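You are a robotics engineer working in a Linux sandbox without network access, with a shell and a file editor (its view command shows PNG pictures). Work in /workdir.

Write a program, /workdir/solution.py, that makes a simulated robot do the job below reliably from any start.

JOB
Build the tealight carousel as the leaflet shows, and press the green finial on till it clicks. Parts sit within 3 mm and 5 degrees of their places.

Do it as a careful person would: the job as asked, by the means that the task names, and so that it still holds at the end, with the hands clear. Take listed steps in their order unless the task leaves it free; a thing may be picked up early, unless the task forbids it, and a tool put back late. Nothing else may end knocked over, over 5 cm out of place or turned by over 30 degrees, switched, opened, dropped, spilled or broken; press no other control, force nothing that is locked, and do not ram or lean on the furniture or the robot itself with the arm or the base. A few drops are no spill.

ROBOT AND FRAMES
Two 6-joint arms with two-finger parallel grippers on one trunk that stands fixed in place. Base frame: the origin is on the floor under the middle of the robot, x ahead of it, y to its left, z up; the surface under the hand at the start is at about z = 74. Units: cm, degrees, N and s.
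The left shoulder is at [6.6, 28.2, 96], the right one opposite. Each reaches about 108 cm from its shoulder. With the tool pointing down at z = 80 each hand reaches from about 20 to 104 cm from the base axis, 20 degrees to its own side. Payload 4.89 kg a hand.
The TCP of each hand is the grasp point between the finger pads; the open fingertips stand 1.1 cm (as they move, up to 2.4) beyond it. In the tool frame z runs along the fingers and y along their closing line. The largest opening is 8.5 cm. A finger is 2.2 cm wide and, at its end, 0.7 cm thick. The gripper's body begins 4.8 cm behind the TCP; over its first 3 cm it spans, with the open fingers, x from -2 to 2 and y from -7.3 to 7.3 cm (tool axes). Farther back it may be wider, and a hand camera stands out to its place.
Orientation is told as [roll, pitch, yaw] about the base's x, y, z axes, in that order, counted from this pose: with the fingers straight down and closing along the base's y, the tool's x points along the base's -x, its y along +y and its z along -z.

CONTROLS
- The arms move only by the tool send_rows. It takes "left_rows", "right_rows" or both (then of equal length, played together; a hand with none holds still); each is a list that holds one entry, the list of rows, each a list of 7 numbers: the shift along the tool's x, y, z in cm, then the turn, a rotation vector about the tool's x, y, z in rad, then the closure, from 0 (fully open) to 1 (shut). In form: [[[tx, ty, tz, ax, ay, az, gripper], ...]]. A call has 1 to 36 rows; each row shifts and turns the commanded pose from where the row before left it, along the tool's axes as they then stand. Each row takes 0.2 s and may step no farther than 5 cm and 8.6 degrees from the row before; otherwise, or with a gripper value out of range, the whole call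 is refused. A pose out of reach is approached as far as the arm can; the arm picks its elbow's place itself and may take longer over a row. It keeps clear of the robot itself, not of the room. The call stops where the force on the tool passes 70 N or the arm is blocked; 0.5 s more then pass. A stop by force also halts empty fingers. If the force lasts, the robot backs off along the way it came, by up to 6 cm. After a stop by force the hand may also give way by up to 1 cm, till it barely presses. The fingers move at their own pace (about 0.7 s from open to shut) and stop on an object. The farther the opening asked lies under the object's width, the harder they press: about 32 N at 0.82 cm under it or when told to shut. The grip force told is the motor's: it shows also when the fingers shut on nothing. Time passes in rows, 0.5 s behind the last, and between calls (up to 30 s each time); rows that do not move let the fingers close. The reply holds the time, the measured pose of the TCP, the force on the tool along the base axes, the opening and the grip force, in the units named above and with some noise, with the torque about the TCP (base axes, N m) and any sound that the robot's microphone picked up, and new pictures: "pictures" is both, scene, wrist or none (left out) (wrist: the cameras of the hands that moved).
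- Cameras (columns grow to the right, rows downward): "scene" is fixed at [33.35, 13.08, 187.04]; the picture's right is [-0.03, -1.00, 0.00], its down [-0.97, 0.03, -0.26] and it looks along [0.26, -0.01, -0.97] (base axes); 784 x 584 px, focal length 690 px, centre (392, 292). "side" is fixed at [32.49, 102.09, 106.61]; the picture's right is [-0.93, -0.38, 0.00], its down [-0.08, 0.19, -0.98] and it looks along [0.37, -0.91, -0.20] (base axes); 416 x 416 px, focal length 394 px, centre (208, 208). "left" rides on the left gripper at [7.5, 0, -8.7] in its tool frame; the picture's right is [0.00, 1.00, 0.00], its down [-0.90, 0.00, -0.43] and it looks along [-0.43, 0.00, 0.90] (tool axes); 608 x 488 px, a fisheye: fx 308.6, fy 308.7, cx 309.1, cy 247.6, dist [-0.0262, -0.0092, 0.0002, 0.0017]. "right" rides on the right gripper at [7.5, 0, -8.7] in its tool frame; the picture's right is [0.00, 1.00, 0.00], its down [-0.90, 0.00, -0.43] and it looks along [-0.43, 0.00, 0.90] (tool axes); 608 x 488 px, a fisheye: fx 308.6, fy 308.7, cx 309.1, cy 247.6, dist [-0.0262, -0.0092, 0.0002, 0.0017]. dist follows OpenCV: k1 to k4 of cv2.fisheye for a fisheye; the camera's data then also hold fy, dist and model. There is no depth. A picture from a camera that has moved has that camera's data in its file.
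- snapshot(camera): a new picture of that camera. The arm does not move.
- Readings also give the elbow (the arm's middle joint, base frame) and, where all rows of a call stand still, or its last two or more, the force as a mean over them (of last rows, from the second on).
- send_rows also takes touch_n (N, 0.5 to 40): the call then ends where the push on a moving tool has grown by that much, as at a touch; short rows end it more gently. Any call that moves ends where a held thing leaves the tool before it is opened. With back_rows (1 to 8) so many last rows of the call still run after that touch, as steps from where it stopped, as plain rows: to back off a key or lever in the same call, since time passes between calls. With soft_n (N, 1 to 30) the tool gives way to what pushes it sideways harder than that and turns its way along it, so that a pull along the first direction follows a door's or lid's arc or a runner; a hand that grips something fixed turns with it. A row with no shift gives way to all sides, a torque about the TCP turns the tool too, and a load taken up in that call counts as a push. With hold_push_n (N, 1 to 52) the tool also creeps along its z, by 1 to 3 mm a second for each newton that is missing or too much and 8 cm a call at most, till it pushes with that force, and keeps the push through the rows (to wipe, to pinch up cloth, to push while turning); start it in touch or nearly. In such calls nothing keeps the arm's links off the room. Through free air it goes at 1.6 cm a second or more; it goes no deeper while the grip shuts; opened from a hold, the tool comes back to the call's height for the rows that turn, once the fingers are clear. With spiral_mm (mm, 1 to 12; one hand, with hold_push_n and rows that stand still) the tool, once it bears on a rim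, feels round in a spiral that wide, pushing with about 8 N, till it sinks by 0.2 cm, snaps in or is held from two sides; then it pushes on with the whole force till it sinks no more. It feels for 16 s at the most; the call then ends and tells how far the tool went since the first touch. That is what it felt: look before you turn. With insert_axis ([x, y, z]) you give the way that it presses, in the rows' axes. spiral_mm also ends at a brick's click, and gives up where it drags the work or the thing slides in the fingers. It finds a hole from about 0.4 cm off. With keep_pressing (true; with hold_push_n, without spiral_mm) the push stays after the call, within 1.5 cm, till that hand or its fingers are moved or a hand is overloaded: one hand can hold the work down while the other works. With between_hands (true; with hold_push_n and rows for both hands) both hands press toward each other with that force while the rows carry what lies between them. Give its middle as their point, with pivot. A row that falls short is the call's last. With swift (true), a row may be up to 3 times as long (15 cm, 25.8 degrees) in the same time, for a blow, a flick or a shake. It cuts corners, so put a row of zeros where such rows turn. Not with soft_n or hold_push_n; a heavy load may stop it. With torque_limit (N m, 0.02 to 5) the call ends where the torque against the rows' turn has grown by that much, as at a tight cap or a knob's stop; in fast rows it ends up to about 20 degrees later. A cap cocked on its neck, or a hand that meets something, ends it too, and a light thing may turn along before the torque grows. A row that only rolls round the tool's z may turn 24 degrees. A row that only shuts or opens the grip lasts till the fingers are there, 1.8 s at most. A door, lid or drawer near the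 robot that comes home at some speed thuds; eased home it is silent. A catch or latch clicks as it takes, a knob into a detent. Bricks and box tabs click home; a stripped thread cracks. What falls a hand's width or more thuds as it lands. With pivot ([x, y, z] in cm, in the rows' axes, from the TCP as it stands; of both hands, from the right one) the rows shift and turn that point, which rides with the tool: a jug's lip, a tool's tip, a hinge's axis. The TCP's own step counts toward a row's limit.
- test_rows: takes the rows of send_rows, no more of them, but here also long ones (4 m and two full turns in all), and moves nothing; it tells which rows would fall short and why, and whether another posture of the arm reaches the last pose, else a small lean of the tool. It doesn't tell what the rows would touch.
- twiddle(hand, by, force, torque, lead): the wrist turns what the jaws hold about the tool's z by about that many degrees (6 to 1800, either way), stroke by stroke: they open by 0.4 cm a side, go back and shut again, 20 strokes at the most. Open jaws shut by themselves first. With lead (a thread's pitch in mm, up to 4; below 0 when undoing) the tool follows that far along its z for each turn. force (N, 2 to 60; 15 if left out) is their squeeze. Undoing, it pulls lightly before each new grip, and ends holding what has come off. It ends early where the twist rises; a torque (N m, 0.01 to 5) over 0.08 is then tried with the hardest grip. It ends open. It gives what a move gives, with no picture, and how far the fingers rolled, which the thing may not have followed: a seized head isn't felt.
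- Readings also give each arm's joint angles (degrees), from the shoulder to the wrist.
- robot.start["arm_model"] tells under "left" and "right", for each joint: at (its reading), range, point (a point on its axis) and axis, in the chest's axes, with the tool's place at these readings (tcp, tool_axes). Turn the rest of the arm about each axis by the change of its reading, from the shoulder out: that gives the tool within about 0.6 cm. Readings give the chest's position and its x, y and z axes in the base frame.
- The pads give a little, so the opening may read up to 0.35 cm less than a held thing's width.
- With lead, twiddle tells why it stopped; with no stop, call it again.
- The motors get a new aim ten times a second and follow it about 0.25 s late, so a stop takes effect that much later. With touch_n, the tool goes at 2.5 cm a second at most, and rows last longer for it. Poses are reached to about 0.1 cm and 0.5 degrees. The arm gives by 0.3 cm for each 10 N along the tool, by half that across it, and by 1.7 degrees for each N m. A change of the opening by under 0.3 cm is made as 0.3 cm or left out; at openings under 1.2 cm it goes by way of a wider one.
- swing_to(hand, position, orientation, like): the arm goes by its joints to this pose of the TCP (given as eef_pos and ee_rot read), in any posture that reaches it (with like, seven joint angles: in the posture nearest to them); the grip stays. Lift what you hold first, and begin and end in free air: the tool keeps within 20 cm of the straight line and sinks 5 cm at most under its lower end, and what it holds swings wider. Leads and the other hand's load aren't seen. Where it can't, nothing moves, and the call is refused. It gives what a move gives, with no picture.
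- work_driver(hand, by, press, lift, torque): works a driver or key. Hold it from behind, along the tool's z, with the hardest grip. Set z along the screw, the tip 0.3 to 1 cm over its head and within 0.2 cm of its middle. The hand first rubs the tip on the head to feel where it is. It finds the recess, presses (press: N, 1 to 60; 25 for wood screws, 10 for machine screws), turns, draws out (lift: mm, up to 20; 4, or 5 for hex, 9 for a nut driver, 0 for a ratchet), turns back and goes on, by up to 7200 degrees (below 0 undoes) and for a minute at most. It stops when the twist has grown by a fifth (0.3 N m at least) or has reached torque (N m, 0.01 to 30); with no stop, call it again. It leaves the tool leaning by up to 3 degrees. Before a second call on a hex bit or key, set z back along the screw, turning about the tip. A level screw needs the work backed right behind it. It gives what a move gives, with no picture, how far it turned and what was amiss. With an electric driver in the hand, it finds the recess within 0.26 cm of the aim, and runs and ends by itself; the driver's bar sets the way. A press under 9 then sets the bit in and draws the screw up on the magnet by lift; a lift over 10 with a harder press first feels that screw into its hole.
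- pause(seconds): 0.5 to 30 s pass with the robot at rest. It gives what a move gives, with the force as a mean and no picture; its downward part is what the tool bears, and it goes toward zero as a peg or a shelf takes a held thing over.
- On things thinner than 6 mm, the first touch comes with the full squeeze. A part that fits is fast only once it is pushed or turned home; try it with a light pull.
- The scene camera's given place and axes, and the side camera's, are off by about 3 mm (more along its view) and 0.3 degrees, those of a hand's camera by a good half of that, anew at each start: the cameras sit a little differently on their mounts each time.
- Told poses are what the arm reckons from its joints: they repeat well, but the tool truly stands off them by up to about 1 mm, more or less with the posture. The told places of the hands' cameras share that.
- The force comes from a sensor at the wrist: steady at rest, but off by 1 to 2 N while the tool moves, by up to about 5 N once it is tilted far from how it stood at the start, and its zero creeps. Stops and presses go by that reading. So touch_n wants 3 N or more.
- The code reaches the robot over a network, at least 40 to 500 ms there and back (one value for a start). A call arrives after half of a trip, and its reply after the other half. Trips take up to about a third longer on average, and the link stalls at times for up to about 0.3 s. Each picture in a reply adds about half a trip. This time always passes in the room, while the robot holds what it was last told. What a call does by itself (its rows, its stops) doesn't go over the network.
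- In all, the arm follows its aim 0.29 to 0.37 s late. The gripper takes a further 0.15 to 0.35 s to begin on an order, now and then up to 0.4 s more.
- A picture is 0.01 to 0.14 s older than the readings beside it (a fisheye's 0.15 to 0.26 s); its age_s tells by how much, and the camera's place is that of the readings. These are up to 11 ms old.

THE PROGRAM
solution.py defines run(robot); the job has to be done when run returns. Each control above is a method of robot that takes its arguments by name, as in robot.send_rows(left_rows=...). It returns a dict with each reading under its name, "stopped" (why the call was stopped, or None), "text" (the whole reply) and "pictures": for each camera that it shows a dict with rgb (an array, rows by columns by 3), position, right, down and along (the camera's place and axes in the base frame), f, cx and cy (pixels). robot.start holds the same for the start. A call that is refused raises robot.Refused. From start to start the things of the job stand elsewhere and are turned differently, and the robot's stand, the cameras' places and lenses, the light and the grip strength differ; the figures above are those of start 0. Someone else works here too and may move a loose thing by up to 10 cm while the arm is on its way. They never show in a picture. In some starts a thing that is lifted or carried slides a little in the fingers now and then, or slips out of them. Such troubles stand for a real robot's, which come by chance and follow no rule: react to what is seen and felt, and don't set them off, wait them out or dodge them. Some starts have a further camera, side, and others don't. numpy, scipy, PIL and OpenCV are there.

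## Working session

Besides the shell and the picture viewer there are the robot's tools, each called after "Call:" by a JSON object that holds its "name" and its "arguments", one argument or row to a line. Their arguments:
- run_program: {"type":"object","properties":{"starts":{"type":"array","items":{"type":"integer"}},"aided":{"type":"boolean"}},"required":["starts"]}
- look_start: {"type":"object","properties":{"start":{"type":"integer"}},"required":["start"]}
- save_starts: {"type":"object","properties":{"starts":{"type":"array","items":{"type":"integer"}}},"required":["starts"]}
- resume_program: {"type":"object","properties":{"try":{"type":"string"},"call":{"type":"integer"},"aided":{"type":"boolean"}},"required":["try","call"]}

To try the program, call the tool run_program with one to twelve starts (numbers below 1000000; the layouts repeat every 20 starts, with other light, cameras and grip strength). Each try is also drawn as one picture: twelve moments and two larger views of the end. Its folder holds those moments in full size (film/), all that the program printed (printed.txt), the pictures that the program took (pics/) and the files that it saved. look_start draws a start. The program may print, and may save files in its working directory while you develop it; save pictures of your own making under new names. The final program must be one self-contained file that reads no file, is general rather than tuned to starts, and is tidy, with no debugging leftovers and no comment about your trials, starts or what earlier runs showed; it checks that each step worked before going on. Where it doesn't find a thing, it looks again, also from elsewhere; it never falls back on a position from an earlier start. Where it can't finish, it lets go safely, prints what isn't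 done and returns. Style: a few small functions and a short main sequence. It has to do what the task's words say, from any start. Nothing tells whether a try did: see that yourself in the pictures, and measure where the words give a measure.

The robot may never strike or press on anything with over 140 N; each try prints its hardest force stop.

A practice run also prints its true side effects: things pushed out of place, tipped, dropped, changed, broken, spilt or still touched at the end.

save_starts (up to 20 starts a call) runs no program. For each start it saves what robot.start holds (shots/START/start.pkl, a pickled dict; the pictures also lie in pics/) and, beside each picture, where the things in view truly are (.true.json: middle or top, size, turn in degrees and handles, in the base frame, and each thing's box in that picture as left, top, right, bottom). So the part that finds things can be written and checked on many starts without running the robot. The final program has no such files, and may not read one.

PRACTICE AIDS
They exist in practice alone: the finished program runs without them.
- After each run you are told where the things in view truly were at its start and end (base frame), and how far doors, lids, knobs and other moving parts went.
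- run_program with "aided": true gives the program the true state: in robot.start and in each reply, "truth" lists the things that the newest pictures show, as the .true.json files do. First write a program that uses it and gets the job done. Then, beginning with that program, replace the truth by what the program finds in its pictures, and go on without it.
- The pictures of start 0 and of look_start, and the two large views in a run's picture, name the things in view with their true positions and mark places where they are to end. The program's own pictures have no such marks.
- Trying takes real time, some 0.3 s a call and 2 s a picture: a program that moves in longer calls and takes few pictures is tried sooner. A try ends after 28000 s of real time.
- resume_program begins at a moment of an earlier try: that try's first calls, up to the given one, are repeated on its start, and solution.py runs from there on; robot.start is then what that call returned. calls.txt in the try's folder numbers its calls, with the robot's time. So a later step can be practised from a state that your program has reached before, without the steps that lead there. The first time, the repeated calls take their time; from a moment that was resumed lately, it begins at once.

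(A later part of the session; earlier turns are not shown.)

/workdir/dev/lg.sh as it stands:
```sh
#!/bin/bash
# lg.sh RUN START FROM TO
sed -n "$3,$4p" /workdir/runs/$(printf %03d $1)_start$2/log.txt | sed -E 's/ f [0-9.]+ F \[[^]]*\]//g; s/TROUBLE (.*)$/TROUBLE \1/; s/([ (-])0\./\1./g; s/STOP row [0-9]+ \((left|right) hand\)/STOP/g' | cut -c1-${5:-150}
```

```bash
cd /workdir/dev; grep -n "TROUBLE" ../runs/018_start33/log.txt | head -3 | cut -c1-400; wc -l ../runs/018_start33/log.txt; ./lg.sh 18 33 30 60 220; tail -30 ../runs/018_start33/calls.txt | cut -c1-200; cat ld.py dbg.py
```

```text
24:24 TROUBLE left t=93.7 gap 4.52 f 0.1 F [-0.2, 0.0, -0.3] at [ 33.  58. 106.] right t=105.7 gap 8.51 f 0.1 F [-0.3, -0.2, -1.0] at [31. 37. 86.] the right hand has no free way  
33:33 TROUBLE left t=135.4 gap 8.51 f 0.2 F [0.3, -0.4, 0.2] at [ 33.  58. 106.] right t=147.6 gap 8.51 f 0.0 F [0.2, -0.1, -0.4] at [31. 37. 86.] the right hand has no free way  
42:42 TROUBLE left t=181.4 gap 8.51 f 0.0 F [0.6, -0.5, 0.4] at [ 33.  58. 106.] right t=193.4 gap 8.51 f 0.1 F [-0.2, -0.6, -0.5] at [31. 37. 86.] the right hand has no free way  
224 ../runs/018_start33/log.txt
30 moved [('spindle', array([62.4, 28.2, 77.5]))]
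31 survey {'tea': 2}
32 locate tealight -.06 (30.63 36.01 75.90) yaw -154.0 tilt 90.0
33 TROUBLE left t=135.4 gap 8.51 at [ 33.  58. 106.] right t=147.6 gap 8.51 at [31. 37. 86.] the right hand has no free way  
34 moved [('spindle', array([62.4, 28.2, 77.5]))]
35 survey {'tea': 2}
36 measure base .91 (64.99 11.15 74.04) yaw 89.2 tilt .0 d [ .    .03 -.  ]
37 measure tealight .97 (60.21 6.48 75.82) yaw -4.3 tilt .1 d [ .   -.01 -.02]
38 install tealight 1 t=174.8
39 moved [('spindle', array([62.4, 28.2, 77.5]))]
40 survey {'tea': 2}
41 locate tealight -.06 (31.00 39.07 75.90) yaw -162.3 tilt 90.0
42 TROUBLE left t=181.4 gap 8.51 at [ 33.  58. 106.] right t=193.4 gap 8.51 at [31. 37. 86.] the right hand has no free way  
43 moved [('spindle', array([62.4, 28.2, 77.5]))]
44 survey {'tea': 2}
45 measure base .88 (65.00 11.13 74.05) yaw 89.3 tilt .0 d [ .01 -.02  .01]
46 measure tealight .97 (60.23 6.46 75.83) yaw -4.0 tilt .2 d [ .    .   -.02]
47 install tealight 1 t=216.8
48 moved [('spindle', array([62.4, 28.2, 77.5]))]
49 survey {'tea': 2}
50 locate tealight -.06 (27.05 41.15 75.90) yaw -94.9 tilt 90.0
51 tumbled tealight .59 (36.90 24.95 77.18) yaw -13.7 tilt 95.2
52 edges tealight .49 (36.90 24.95 77.18) yaw -13.7 tilt 95.2
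53 moved [('spindle', array([62.4, 28.2, 77.5]))]
54 survey {'tea': 1}
55 moved [('spindle', array([62.4, 28.2, 77.5]))]
56 survey {'tea': 1}
57 locate tealight .83 (56.11 35.41 73.92) yaw 5.9 tilt .7
58 wick (array([0.25]), np.float64(1.0))
59 pick 1.5 left w 3.8 final True tilt 1 in-part 0 at [56. 35. 74.]
60 measure tealight .85 (56.13 35.44 73.92) yaw 4.8 tilt .5 d [ .02  .03 -.  ]
804 1025.2 s test_rows
805 1025.6 s test_rows
806 1025.9 s test_rows
807 1026.2 s test_rows
808 1026.5 s test_rows
809 1026.9 s test_rows
810 1027.3 s test_rows
811 1027.6 s test_rows
812 1028.2 s test_rows
813 1028.5 s test_rows
814 1028.9 s test_rows
815 1029.2 s test_rows
816 1029.5 s test_rows
817 1029.9 s test_rows
818 1030.2 s test_rows
819 1030.5 s test_rows
820 1030.8 s test_rows
821 1031.1 s test_rows
822 1031.4 s test_rows
823 1031.8 s test_rows
824 1032.1 s test_rows
825 1032.4 s test_rows
826 1032.7 s test_rows
827 1033.0 s test_rows
828 1033.3 s test_rows
829 1033.7 s test_rows
830 1034.1 s test_rows
831 1034.4 s test_rows
832 1034.7 s test_rows
833 1034.9 s test_rows
"""load a logged view with its cell"""
from p7_plan import *
import pickle, glob
np.set_printoptions(precision=2,suppress=True,linewidth=200)
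K={k.name:k for k in STOCK}
def load(run,s,n):
    d=pickle.load(open(f'/workdir/runs/{run:03d}_start{s}'+f'/ov/{n:03d}.pkl','rb'))
    cell=Cell.__new__(Cell); cell.scene_error=np.eye(4); cell.wall=d.get('wall',99.6); cell.cloth=d.get('cloth',np.zeros((0,3)))
    cell.things=[Thing(K[k],T) for k,T,_ in d['things']]
    for t,(_,_,h) in zip(cell.things,d['things']): t.host=None if h is None else cell.things[h]
    cell.hands=[]
    for name,tool,gap,joints,grip,width,held in d['hands']:
        h=Hand.__new__(Hand); h.name,h.side,h.tool,h.gap,h.joints,h.grip,h.width=name,SIDES[name],tool,gap,joints,grip,width
        h.held=None if held is None else cell.things[held]; h.opening=gap; h.whim=0; h.trail=np.array([np.eye(4)]*2); h.home=shift(33,58*h.side,106)@DOWN; cell.hands.append(h)
    hand=next((h for h in cell.hands if h.name==d['hand']),None)
    screens=hand.figures()[:2]+cell.other(hand).figures() if hand else sum((h.figures() for h in cell.hands),[])
    cell.first=[View(l,c,cell.other(hand).figures()[:2],cell.other(hand)) for l,c,_,_ in d.get('first',[])]
    return cell,View(d['lens'],d['camera'],screens,hand),hand
"""debug log: compact lines into log.txt, overlay crops into ov/, views into views/"""
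from p7_plan import *
import os, pickle, time
np.set_printoptions(precision=2,suppress=True,linewidth=200)
N=[0]; T0=time.process_time()
def six(T): v=untwist(T); v[3:]=np.degrees(v[3:]); return ' '.join(f'{x:.2f}' for x in v[:3])+' | '+' '.join(f'{x:.1f}' for x in v[3:])
def where(T): return f'({T[0,3]:.2f} {T[1,3]:.2f} {T[2,3]:.2f}) yaw {heading(T):.1f} tilt {angle(T[:3,2],Z):.1f}'
def crop(view,shape,T,label):
    c=view.project(apply(T,shape.middle)); half=int(np.clip(1.5*shape.radius*view.scale(apply(T,shape.middle)),50,240)); k=400/(2*half)
    im=cv2.warpAffine(view.lens['rgb'],np.c_[k*np.eye(2),200-k*c],(400,400),flags=cv2.INTER_CUBIC)
    for p in view.outline(shape,T,[])[1]: cv2.circle(im,tuple(int(x) for x in np.round((p-c)*k+200)),1,(0,0,255),-1)
    cv2.putText(im,label,(3,14),0,.5,(255,0,0),1); return im
def log(tag,view,*a):
    views=view if isinstance(view,list) else [view]; view=views[-1]
    N[0]+=1; n=N[0]; os.makedirs('ov',exist_ok=True); t=f'{n} {tag}'
    for x in a:
        if isinstance(x,Hand): t+=f" {x.name} t={x.reply['clock']} gap {x.gap} f {x.reply[x.name+'_finger_force']} F {x.reply[x.name+'_force']}"+(f" STOP {x.reply['stopped'][11:].replace('the force on the tool changed by as much','touch')[:26]}" if x.reply['stopped'] else '')+(f' at {x.tool[:3,3].round(0)}' if tag=='TROUBLE' else '')+''.join(' '+l for l in x.reply.get('text','').split('\n') if l.startswith('heard'))
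    if tag=='survey':
        im=cv2.resize(view.lens['rgb'],None,fx=2,fy=2)
        for th in a[0]:
            for p in view.outline(th.kind.shape,th.pose,[])[1]: cv2.circle(im,(int(2*p[0]+1),int(2*p[1]+1)),0,(0,0,255),-1)
        cv2.imwrite(f'ov/{n:03d}.png',im[...,::-1]); t+=' '+str({k.name[:3]:sum(th.kind is k for th in a[0]) for k in STOCK if sum(th.kind is k for th in a[0])!=STOCK[k]})
    elif a and isinstance(a[0],Fit):
        fit,kind=a[:2]; t+=f' {kind.name} {fit.score:.2f} '
        if tag=='held': t+='d '+six(inv(a[3]@shift(z=1.3))@fit.pose@inv(a[2])@a[3]@shift(z=1.3))
        elif tag!='neighbour' or fit.score>.65: t+=where(fit.pose)+(f' d {apply(fit.pose,kind.shape.middle)-apply(a[2],kind.shape.middle)}' if len(a)>2 else '')
        if view: cv2.imwrite(f'ov/{n:03d}.png',np.hstack([crop(v,kind.shape,fit.pose,t[:45]) for v in views])[...,::-1])
    elif a and isinstance(a[0],Plan):
        p=a[0]; t+=f' {p.cost:.1f}'+(f' {p.hand.name} w {p.grip.width} final {p.grip.final} tilt {angle((p.pose@p.grip.tool)[:3,2],-Z):.0f} in-part {angle(p.grip.tool[:3,2],-Z):.0f} at {p.pose[:3,3].round(0)}' if p.hand else '')
    elif tag in ('taken','rim'): t+=' err '+six(inv(a[1])@a[0].tool)
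    else: t+=' '+' '.join(six(x) if isinstance(x,np.ndarray) and x.shape==(4,4) else '' if isinstance(x,Hand) else str(x) for x in a)
    if tag=='install':
        import sys; cell=sys._getframe(1).f_locals.get('cell'); t+=f' t={max(h.reply["clock"] for h in cell.hands)}'
        pickle.dump(dict(wall=cell.wall,cloth=cell.cloth,err=cell.scene_error,hands=[(h.camera,h.calibrations,h.opening,h.grip,h.width,h.held and cell.things.index(h.held)) for h in cell.hands],
            things=[(th.kind.name,th.pose,cell.things.index(th.host) if th.host in cell.things else None) for th in cell.things]),open(f'ov/{n:03d}.state','wb'))
    if view is not None:
        import sys; cell=sys._getframe(1).f_locals.get('cell')
        pickle.dump(dict(first=[(v.lens,v.camera,v.hand.name,[(None if s in BALLS.values() else 1,T) for s,T in v.screens]) for v in views[:-1]],wall=cell.wall,cloth=cell.cloth,lens={k:v for k,v in view.lens.items()},camera=view.camera,hand=view.hand and view.hand.name,
            hands=[(h.name,h.tool,h.gap,h.joints,h.grip,h.width,h.held and cell.things.index(h.held)) for h in cell.hands],
            things=[(th.kind.name,th.pose,cell.things.index(th.host) if th.host in cell.things else None) for th in cell.things]),open(f'ov/{n:03d}.pkl','wb'))
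    with open('log.txt','a') as f: f.write(t+'\n')
```

```bash
cd /workdir/dev; ./lg.sh 18 33 1 30 170; echo ...; ./lg.sh 18 33 60 125 170; ls ../runs/018_start33/ ../runs/018_start33/film
```

```text
1 moved []
2 survey {'tea': 1}
3 locate base .92 (64.97 11.13 74.03) yaw 89.3 tilt .1
4 install tealight 0 t=22.8
5 moved [('spindle', array([62.4, 28.2, 77.5]))]
6 survey {'tea': 2}
7 locate tealight .90 (80.29 -1.99 74.12) yaw -1.1 tilt .8
8 wick (array([0.27]), np.float64(1.0))
9 pick .7 left w 3.8 final True tilt 1 in-part 0 at [80. -2. 74.]
10 measure tealight .79 (80.32 -1.99 74.11) yaw -.0 tilt .9 d [ .03  .01 -.01]
11 taken left t=49.0 gap 3.72 err .05 .04 -.09 | .2 .1 .1
12 measure base .90 (65.00 11.11 74.05) yaw 89.3 tilt .1 d [ .05 -.04  .02]
13 measure base .90 (65.03 11.13 74.05) yaw 89.3 tilt .0 d [ .02  .01 -.  ]
14 side base .88 (65.04 11.12 73.99) yaw 89.3 tilt .0 d [ .01 -.   -.06]
15 held tealight .76 d -.05 .02 .06 | -.5 1.2 -.0
16 wick [0.32 .39] 1.0
17 in left t=81.6 gap 3.72 STOP: touch   -.05 .02 .08 | .1 .2 .1
18 measure tealight .93 (60.22 6.49 75.89) yaw -1.8 tilt .2 d [-.08 -.02  .04]
19 seated -.08 -.03 .00 | -.2 .0 -1.1
20 install tealight 1 t=87.3
21 moved [('spindle', array([62.4, 28.2, 77.5]))]
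22 survey {'tea': 2}
23 locate tealight -.06 (27.18 34.48 75.90) yaw 8.7 tilt 90.0
24 TROUBLE left t=93.7 gap 4.52 at [ 33.  58. 106.] right t=105.7 gap 8.51 at [31. 37. 86.] the right hand has no free way  
25 moved [('spindle', array([62.4, 28.2, 77.5]))]
26 survey {'tea': 2}
27 measure base .88 (64.98 11.12 74.04) yaw 89.2 tilt .0 d [-.04 -.01 -.  ]
28 measure tealight .97 (60.21 6.46 75.82) yaw -3.7 tilt .1 d [ .03 -.03 -.02]
29 install tealight 1 t=128.8
30 moved [('spindle', array([62.4, 28.2, 77.5]))]
...
60 measure tealight .85 (56.13 35.44 73.92) yaw 4.8 tilt .5 d [ .02  .03 -.  ]
61 taken left t=288.2 gap 3.76 err .00 .02 -.04 | -.0 -.1 .2
62 measure base .93 (65.00 11.12 74.04) yaw 89.2 tilt .0 d [ .   -.01 -.01]
63 measure base .91 (65.01 11.11 74.03) yaw 89.2 tilt .0 d [ .   -.   -.01]
64 side base .74 (65.04 11.19 73.95) yaw 89.2 tilt .0 d [ .03  .08 -.08]
65 held tealight .69 d -.01 .00 -.05 | -.2 1.3 -.0
66 wick [0.28 .36] 1.0
67 in left t=333.1 gap 3.76 STOP: touch a  .04 -.02 .03 | -.1 .1 .3
68 measure tealight .97 (69.64 6.37 75.75) yaw -17.7 tilt .3 d [ .02 -.02 -.08]
69 seated .03 -.01 -.00 | .2 -.2 -2.0
70 install tealight 2 t=338.2
71 moved [('spindle', array([62.4, 28.2, 77.5]))]
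72 survey {'tea': 3}
73 locate tealight .12 (25.00 37.76 75.90) yaw 96.9 tilt 90.2
74 TROUBLE left t=345.3 gap 4.45 at [ 33.  58. 106.] right t=357.6 gap 8.51 at [31. 37. 86.] the right hand has no free way  
75 moved [('spindle', array([62.4, 28.2, 77.5]))]
76 survey {'tea': 3}
77 measure base .91 (65.00 11.13 74.03) yaw 89.2 tilt .0 d [-.01  .02 -.  ]
78 measure tealight .97 (60.23 6.47 75.82) yaw -4.5 tilt .2 d [ .  . -.]
79 measure tealight .83 (69.65 6.39 75.85) yaw -17.3 tilt .4 d [0.02 .   .03]
80 install tealight 2 t=379.5
81 moved [('spindle', array([62.4, 28.2, 77.5]))]
82 survey {'tea': 3}
83 locate tealight -.01 (24.29 39.47 75.90) yaw 5.5 tilt 90.0
84 TROUBLE left t=386.2 gap 8.51 at [ 33.  58. 106.] right t=398.4 gap 8.51 at [31. 37. 86.] the right hand has no free way  
85 moved [('spindle', array([62.4, 28.2, 77.5]))]
86 survey {'tea': 3}
87 measure base .91 (65.00 11.13 74.04) yaw 89.2 tilt .0 d [ .   -.    .01]
88 measure tealight .97 (60.22 6.47 75.82) yaw -4.2 tilt .2 d [-.01 -.   -.02]
89 measure tealight .91 (69.67 6.36 75.88) yaw -17.9 tilt .6 d [ .01 -.02  .04]
90 install tealight 2 t=420.7
91 moved [('spindle', array([62.4, 28.2, 77.5]))]
92 survey {'tea': 3}
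93 locate tealight -.06 (30.52 40.14 75.90) yaw -116.3 tilt 90.0
94 tumbled tealight .22 (36.55 27.55 76.79) yaw -166.4 tilt 23.9
95 edges tealight .27 (36.14 25.68 75.92) yaw 104.0 tilt 90.2
96 moved [('spindle', array([62.4, 28.2, 77.5]))]
97 survey {'tea': 2}
98 moved [('spindle', array([62.4, 28.2, 77.5]))]
99 survey {'tea': 2}
100 locate tealight .88 (36.67 25.02 74.07) yaw -2.3 tilt 1.1
101 wick (array([0.39]), np.float64(1.0))
102 pick 1.2 right w 3.8 final True tilt 1 in-part 0 at [37. 25. 74.]
103 measure tealight .88 (36.68 25.01 74.06) yaw -1.2 tilt 1.2 d [ .01 -.02 -.02]
104 taken right t=488.1 gap 3.76 err .08 -.02 -.02 | .1 -.0 .1
105 measure base .95 (64.98 11.15 74.01) yaw 89.1 tilt .0 d [-.02  .02 -.03]
106 measure base .86 (64.97 11.17 74.00) yaw 89.2 tilt .0 d [-.02  .02 -.01]
107 side base .81 (65.01 11.18 74.01) yaw 89.2 tilt .0 d [0.04 .01 .  ]
108 held tealight .67 d -.12 -.01 .07 | -.0 -.2 .0
109 wick [0.52 .36] 1.0
110 in right t=519.7 gap 3.76 STOP: touch   -.05 .02 -.03 | .0 .1 -.1
111 measure tealight .91 (60.33 15.95 75.88) yaw -44.1 tilt 1.2 d [-.06  .04  .08]
112 seated -.06 -.00 .00 | .9 -.8 1.7
113 install tealight 3 t=524.8
114 moved [('spindle', array([62.4, 28.2, 77.5]))]
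115 survey {}
116 locate tealight -.06 (27.35 38.57 75.90) yaw 6.0 tilt 90.0
117 TROUBLE left t=511.4 gap 8.51 at [ 33.  58. 106.] right t=545.0 gap 8.47 at [31. 37. 86.] the right hand has no free way  
118 moved [('spindle', array([62.4, 28.2, 77.5]))]
119 survey {}
120 measure base .92 (64.96 11.14 74.03) yaw 89.3 tilt .0 d [-.01 -.04  .02]
121 measure tealight .98 (60.21 6.49 75.86) yaw -3.5 tilt .2 d [0.02 .01 .03]
122 measure tealight .94 (69.65 6.37 75.86) yaw -17.4 tilt .9 d [ .01 -.    .03]
123 measure tealight .96 (60.34 15.92 75.85) yaw -43.3 tilt 1.1 d [0.03 .01 .03]
124 install tealight 3 t=567.5
125 moved [('spindle', array([62.4, 28.2, 77.5]))]
../runs/018_start33/:
calls.txt
film
film.png
log.txt
ov
pics
printed.txt
solution.py

../runs/018_start33/film:
00_0s.png
01_119s.png
02_346s.png
03_450s.png
04_622s.png
05_692s.png
06_792s.png
07_839s.png
08_906s.png
09_921s.png
10_981s.png
11_1035s.png
```

View /workdir/runs/018_start33/ov/002.png

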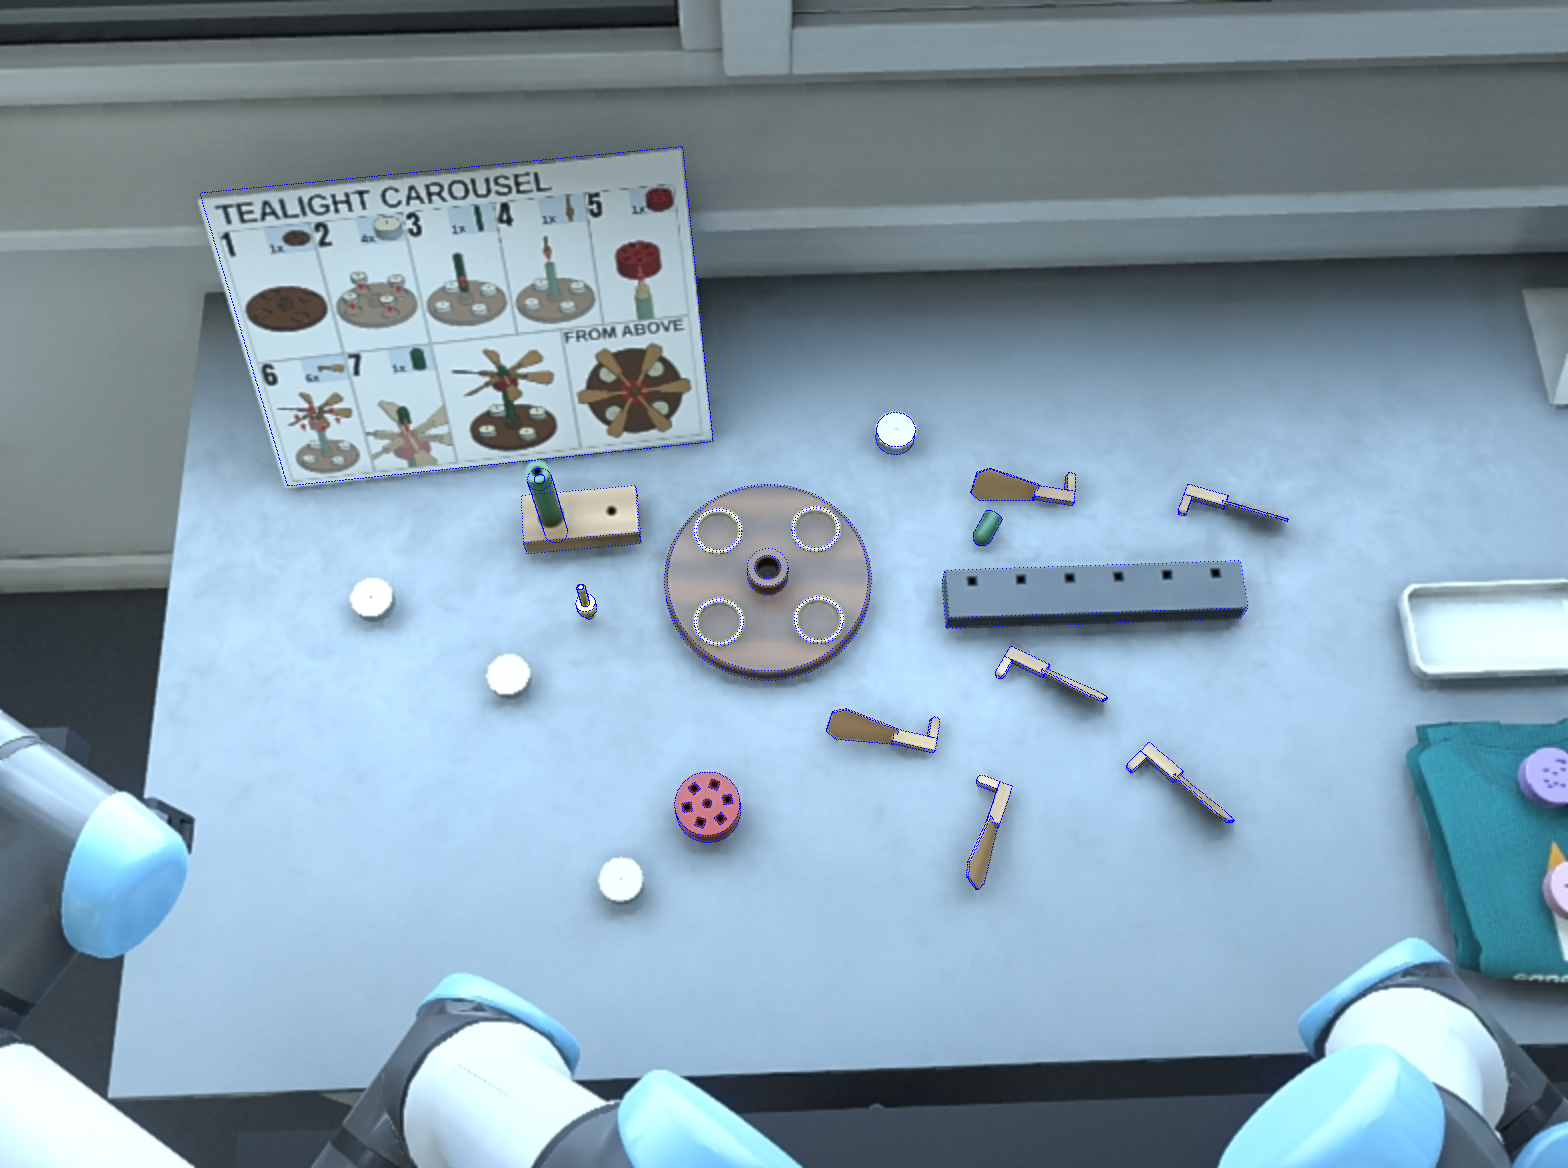

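```bash
cd /workdir/dev; ./lg.sh 18 33 125 175 150; cat p5_find.py
```

```text
125 moved [('spindle', array([62.4, 28.2, 77.5]))]
126 survey {}
127 locate tealight .02 (21.84 39.58 75.90) yaw -21.8 tilt 90.1
128 TROUBLE left t=574.5 gap 8.51 at [ 33.  58. 106.] right t=586.7 gap 8.47 at [31. 37. 86.] the right hand has no free way  
129 moved [('spindle', array([62.4, 28.2, 77.5]))]
130 survey {}
131 measure base .91 (64.99 11.15 74.03) yaw 89.3 tilt .0 d [0.03 .01 .  ]
132 measure tealight .98 (60.22 6.48 75.82) yaw -4.2 tilt .2 d [-.02 -.01 -.01]
133 measure tealight .90 (69.67 6.38 75.86) yaw -18.8 tilt 1.1 d [-.01 -.    .04]
134 measure tealight .97 (60.35 15.94 75.82) yaw -44.2 tilt 1.1 d [-.02  .01 -.01]
135 install tealight 3 t=614.6
136 moved [('spindle', array([62.4, 28.2, 77.5]))]
137 survey {}
138 locate tealight -.06 (28.54 37.32 75.90) yaw -83.2 tilt 90.0
139 TROUBLE left t=621.5 gap 8.51 at [ 33.  58. 106.] right t=633.6 gap 8.47 at [31. 37. 86.] the right hand has no free way  
140 moved [('spindle', array([62.4, 28.2, 77.5]))]
141 survey {}
142 measure base .91 (64.98 11.12 74.03) yaw 89.3 tilt .0 d [-.01 -.03  .  ]
143 measure tealight .97 (60.21 6.45 75.81) yaw -3.8 tilt .2 d [-.   -.01 -.02]
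144 measure tealight .92 (69.66 6.33 75.86) yaw -18.8 tilt 1.2 d [ .   -.01  .03]
145 measure tealight .97 (60.34 15.91 75.80) yaw -45.0 tilt 1.1 d [-.01 -.   -.03]
146 install tealight 3 t=656.9
147 moved [('spindle', array([62.4, 28.2, 77.5]))]
148 survey {}
149 locate tealight -.06 (28.22 39.34 75.90) yaw -60.1 tilt 90.0
150 TROUBLE left t=663.9 gap 8.51 at [ 33.  58. 106.] right t=676.0 gap 8.47 at [31. 37. 86.] the right hand has no free way  
151 moved [('spindle', array([62.4, 28.2, 77.5]))]
152 survey {}
153 measure base .91 (65.01 11.13 74.03) yaw 89.3 tilt .0 d [0.03 .01 .  ]
154 measure tealight .98 (60.25 6.48 75.82) yaw -4.6 tilt .2 d [ .01  .02 -.01]
155 measure tealight .89 (69.71 6.36 75.85) yaw -19.0 tilt 1.4 d [0.   .02 .03]
156 measure tealight .97 (60.38 15.93 75.82) yaw -44.2 tilt 1.1 d [ .01  .01 -.01]
157 install tealight 3 t=699.6
158 locate tealight -.01 (23.99 38.53 75.90) yaw -22.2 tilt 90.0
159 TROUBLE left t=715.1 gap 8.51 at [ 33.  58. 106.] right t=691.5 gap 8.47 at [ 33. -58. 106.] the right hand has no free way  
160 moved [('spindle', array([62.4, 28.2, 77.5]))]
161 survey {}
162 measure base .91 (65.00 11.17 74.03) yaw 89.2 tilt .0 d [-.01  .04 -.  ]
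163 measure tealight .97 (60.21 6.51 75.80) yaw -5.4 tilt .3 d [-.01 -.01 -.02]
164 measure tealight .91 (69.67 6.37 75.86) yaw -20.0 tilt 1.6 d [-.01 -.01  .03]
165 measure tealight .97 (60.36 15.96 75.81) yaw -45.9 tilt 1.1 d [-.01 -.01 -.02]
166 install tealight 3 t=746.6
167 moved [('spindle', array([62.4, 28.2, 77.5]))]
168 survey {}
169 locate tealight -.06 (31.05 34.78 75.90) yaw -177.0 tilt 90.0
170 TROUBLE left t=753.6 gap 8.51 at [ 33.  58. 106.] right t=765.7 gap 8.47 at [31. 37. 86.] the right hand has no free way  
171 moved [('spindle', array([62.4, 28.2, 77.5]))]
172 survey {}
173 measure base .91 (64.99 11.12 74.04) yaw 89.2 tilt .0 d [-.01 -.04  .01]
174 measure tealight .97 (60.21 6.46 75.82) yaw -4.7 tilt .3 d [-.    .   -.02]
175 measure tealight .89 (69.68 6.33 75.87) yaw -20.9 tilt 1.8 d [ .01 -.    .03]
from p4_vision import *


# ---------------------------------------------------------------- finding things

WORKTOP = Shape([box((26, 103), (-37, 64), (TABLE, TABLE + 1)), box((56, 103), (-52, -37), (TABLE, TABLE + 1))])
FLAT, FREE = (1, 1, 0.04, 0.5, 0.5, 15), (1, 1, 1, 15, 15, 15)


def resting_poses(kind, point, others):
    """The poses in which a thing may rest at a point: on the table, or on the base if that stands there."""
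    apart = min([norm((other.middle - point)[:2]) for other in others if other.kind is BASE and kind in STEPS], default=99)
    floors = [TABLE] * int(apart > 8) + [TABLE + 1.8] * int(apart < 10)
    return [shift(*point[:2], floor) @ rest for floor in floors for rest in kind.rests]


def tumbled_poses(kind, point):
    """Poses with the middle at point, in which a thing may lie or lean on another."""
    leans = [turn(Y, 90 - slope) for slope in range(-90, 91, 15)] if kind.turned else [
        turn(Y, pitch) @ turn(X, roll) for pitch in range(-30, 31, 15) for roll in range(0, 360, 30)]
    return [pose(point) @ turn(Z, yaw) @ lean @ pose(-kind.shape.middle) for lean in leans for yaw in range(0, 360, 12)]


def distinct(kind, fits, count):
    """The best so many fits that differ from each other in their turn or height."""
    def differ(A, B):
        return angle(A[:3, 2 * kind.turned:3].T, B[:3, 2 * kind.turned:3].T).max() > 25 or abs(A[2, 3] - B[2, 3]) > 0.5

    kept = []
    for fit in sorted(fits, key=lambda fit: -fit.score):
        if len(kept) < count and all(differ(fit.pose, other.pose) for other in kept):
            kept.append(fit)
    return kept


def judge(views, kind, T, frame, doubt, others, reaches=(6, 4, 3, 2, 2), colour=0.2):
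    """Refines a pose; the score, up to 1, tells how well its edges and its colour agree with the pictures."""
    fit = refine(views, kind.marks if kind is LEAFLET else kind.shape, T, frame, doubt, others, reaches)
    tints = np.concatenate([view.tint(kind, fit.pose, others) for view in views])
    colour *= kind is not TEALIGHT or fit.pose[2, 2] > 0.8  # Wax looks white only in the light from above.
    points = apply(fit.pose, kind.shape.surface(kind.shape.radius / 12))
    buried = np.mean(points[:, 2] < TABLE - 0.6)
    if fit.pose[2, 2] > 0.98:  # An upright thing may stand in a hole, but no hole goes down to the table.
        points = [fit.pose[:3, 3] + 0.4 * Z] if fit.pose[2, 3] < TABLE + 0.3 else []
    buried += sum(other.contains(points).mean() for other in others
                  if len(points) and norm(other.middle - points[0]) < other.kind.shape.radius + 2 * kind.shape.radius)
    return Fit((1 - colour) * fit.score + colour * tints.sum() / max(len(tints), 20) - 2 * buried, fit.pose)


def triangulate(views, kind, fits):
    """One fit from those that two views have of a thing in the same turn."""
    rays = [unit(apply(fit.pose, kind.marks.middle) - view.eye) for view, fit in zip(views, fits)]
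    lengths = np.linalg.lstsq(np.c_[rays[0], -rays[1]], views[1].eye - views[0].eye)[0]
    one, two = (view.eye + length * ray for view, length, ray in zip(views, lengths, rays))
    T = pose((one + two) / 2 - apply(fits[0].pose, kind.marks.middle)) @ fits[0].pose
    return Fit((fits[0].score + fits[1].score) / 2 - 0.1 * norm(one - two), T)


def identify(views, kind, poses, reach, others):
    """The best of the poses, slid to its place and refined: on the table with one view, anywhere with two."""
    evidence = [view.evidence(kind, others) for view in views]
    matches = [match(view, field, kind.marks, poses, reach) for view, field in zip(views, evidence)]
    if len(views) == 1:
        guesses, doubt = distinct(kind, matches[0], 3), FLAT
    else:
        guesses, doubt = distinct(kind, [triangulate(views, kind, pair) for pair in zip(*matches)], 10), FREE
    guesses = [T @ turn(Z, yaw) for _, T in guesses for yaw in range(0, SYMMETRY.get(kind, 1) if T[2, 2] > 0.9 else 1, 8)]
    reaches = (6, 4, 3, 2, 2) if "dist" in views[0].lens or kind.shape.radius > 12 else (3, 2, 1.5)
    fits = [judge(views, kind, T, pose(apply(T, kind.shape.middle)), doubt, others, reaches, 0.5) for T in guesses]
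    return best(Fit(0.7 * score + 0.3 * match(views[0], evidence[0], kind.marks, [T])[0].score - 0.08 * (T[2, 2] < -0.5), T)
                for score, T in fits)


def find_by_edges(views, kind, point, others):
    """The resting pose near a point that the edges bear out best, for a thing whose colour does not show."""
    span, fits = np.arange(-1.6, 1.7, 0.16), []
    slides = box(span, span, [0])
    for T in resting_poses(kind, point, others):
        strength = np.zeros(len(slides))
        for view in views:
            points, _, normals = view.outline(kind.shape, T, others)
            if len(points):
                pixels = view.project(apply(T, points) + slides[:, None])
                inner, outer = (cv2.remap(view.image, np.float32(pixels + normals * way), None, cv2.INTER_LINEAR) for way in (1.5, -1.5))
                strength += np.minimum(norm(inner - outer), 20).mean(1)
        fits.append(Fit(strength.max(), pose(slides[strength.argmax()]) @ T))
    return best(judge(views, kind, T, pose(apply(T, kind.shape.middle)), FLAT, others, (3, 2, 2)) for _, T in distinct(kind, fits, 4))


def find_grip(views, hand, others):
    """Where the held part is. It may have slid along the pads or turned between them, but likelier has not."""
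    kind, expected, frame = hand.held.kind, hand.held.pose, hand.tool @ shift(z=fingertip(hand.width) - 1.07)

    def merit(fit):
        return fit.score - 0.06 * norm(untwist(inv(frame) @ fit.pose @ inv(expected) @ frame) * (1, 1, 1, 3, 3, 3))

    steps = np.arange(-1.25, 1.3, 0.25)
    slides = [frame @ shift(x, 0, z) @ turn(Y, tilt) @ inv(frame) @ expected for x, z, tilt in box(steps, steps, range(-36, 37, 6))]
    guesses = sorted(match(views[-1], views[-1].evidence(kind, others), kind.shape, slides), key=merit, reverse=True)
    return max((judge(views, kind, T, frame, (0.2, 0.04, 0.2, 0.4, 3, 0.4), others, (8, 6, 4, 3, 2, 2))
                for T in [expected] + [guess.pose for guess in guesses[:18:3]]), key=merit)


def by_wick(views, kind, T):
    """The pose, turned over if it is a tealight's and the views have the wick on its other end."""
    if kind is not TEALIGHT:
        return T
    facing, averted = sorted((T, T @ overturn(1.7)), key=lambda end: angle(views[-1].eye - end[:3, 3], end[:3, 2]))
    span, contrasts = np.arange(-0.24, 0.25, 0.04), []
    for view in views:
        if 15 < angle(view.eye - facing[:3, 3], facing[:3, 2]) < 70:
            grey = view.image.mean(2).astype(np.uint8)
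            contrast = np.abs(1 - grey / cv2.medianBlur(grey, 9).clip(1))
            contrasts.append(contrast[tuple(view.pixels(apply(facing, box(span, span, [1.8, 2.1]))))].max())
    by_wick.log = np.round(contrasts, 2)  # DEBUG
    return T if not contrasts else facing if max(contrasts) > 0.085 else averted


def find_turn(view, hub, vanes, others):
    """By how much the hub has turned, as the vanes in it show in a view of them all."""
    shape = Shape([apply(inv(hub.pose) @ vane.pose, solid) for vane in vanes for solid in VANE.shape.solids[::2]], pitch=0.3)
    fits = [Fit(score - abs(yaw) / 2000, T) for yaw in range(-180, 180, 4) for score, T in
            [refine([view], shape, hub.pose @ turn(Z, yaw), hub.pose, (0.1, 0.1, 0.1, 0.5, 0.5, 3), others, (6, 4, 2))]]
    return heading(inv(hub.pose) @ best(fits).pose) if best(fits).score > 0.5 else 0.0


def find_wall(view):
    """How far ahead the wall stands, by the edges of its foot and of its sill."""
    places, merit = np.arange(95, 112, 0.25), 0
    for x, z in ((0, TABLE), (-5.7, 90.8), (-5.4, 92.8)):
        edge, contrasts = box([x], range(-40, 10, 2), [z]), []
        for place in places:
            seen = edge[view.shown(WALL, shift(place), edge, ())] + place * X
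            before, behind = (view.image[tuple(view.pixels(seen + step * (X + Z)))].sum(1) for step in (-0.25, 0.25))
            contrasts.append(abs(np.median(before - behind)) if len(seen) > 5 else 0)
        merit = merit + np.sqrt(np.convolve(contrasts, np.hanning(7), "same"))
    return places[merit.argmax()]


def find_cloth(view):
    """Points over the teal cloth, as high as the things that lie on it."""
    spots = box(range(22, 90), range(-60, -20), [TABLE + 1.5])
    teal = cv2.erode((view.colours["teal"] & ~view.screened).astype(np.uint8), np.ones((7, 7), np.uint8))
    spots = spots[np.pad(teal[1:-1, 1:-1], 1)[tuple(view.pixels(spots))] > 0]
    return np.vstack([spots + height * Z for height in (0, 1.5, 3, 4.5)])


def still_there(view, thing, others):
    """Whether the picture bears out where a thing is thought to be, or at least does not deny it."""
    marks = thing.kind.marks
    if match(view, view.evidence(thing.kind, others), marks, [thing.pose], 1.5)[0].score > 0.35:
        return True
    return view.screened[tuple(view.pixels(apply(thing.pose, marks.corners)))].mean() > 0.3


def likeliest_point(views, kind, others, around):
    """The point, near or below the given one, at which all the views show most of the kind's colour."""
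    span = np.arange(-8, 8.1, 0.3)
    points, votes = box(around[0] + span, around[1] + span, np.arange(TABLE + 0.6, max(around[2], TABLE + 4) + 2, 0.3)), 0
    for view in views:
        blurred = cv2.GaussianBlur(view.evidence(kind, others), (0, 0), 0.6 * view.scale(around))
        votes = votes + np.pad(blurred[1:-1, 1:-1], 1, constant_values=-1)[tuple(view.pixels(points))]
    return points[votes.argmax()]


def search(view, kind, count, others):
    """Up to count things of a kind on the worktop, leaving aside what the other things account for."""
    found, untried, known = [], view.draw([(WORKTOP, np.eye(4))]) & ~view.screened, list(others)
    untried &= ~view.draw([(KEEP_OFF, np.eye(4))])
    evidence = view.evidence(kind, known)
    while sum(fit.score > 0.75 for fit in found) < count:
        _, labels, stats, centres = cv2.connectedComponentsWithStats(((evidence > 0) & untried).astype(np.uint8))
        if len(stats) < 2:
            break
        blob = 1 + stats[1:, cv2.CC_STAT_AREA].argmax()
        seed = view.hit(centres[blob], Z * (TABLE + min(kind.shape.middle[2], 5)))
        if stats[blob, cv2.CC_STAT_AREA] / view.scale(seed) ** 2 < 0.12 * kind.shape.radius ** 1.5:
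            break
        reach = stats[blob, 2:4].max() / view.scale(seed) / 2 + kind.shape.radius * (1 if kind is LEAFLET else 0.4)
        for reach in [min(reach, 40)] + [finer for finer in (reach / 5, reach / 25) if finer > 1.5]:
            rough = best(match(view, evidence, kind.marks, resting_poses(kind, seed, known), reach))
            seed = apply(rough.pose, kind.marks.middle)
        fit = identify([view], kind, resting_poses(kind, seed, known), 1.5, known) if rough.score > 0.2 else rough
        fresh = fit.score > 0.45 and view.draw([(kind.shape, fit.pose)])[labels == blob].mean() > 0.1
        if fresh:
            found.append(fit)
            known.append(Thing(kind, fit.pose))
            evidence = view.evidence(kind, known)
        untried &= ~view.draw([(kind.shape, fit.pose)], 2) if fresh else labels != blob
    return [Thing(kind, fit.pose) for fit in sorted(found, key=lambda fit: -fit.score)[:count]]
```

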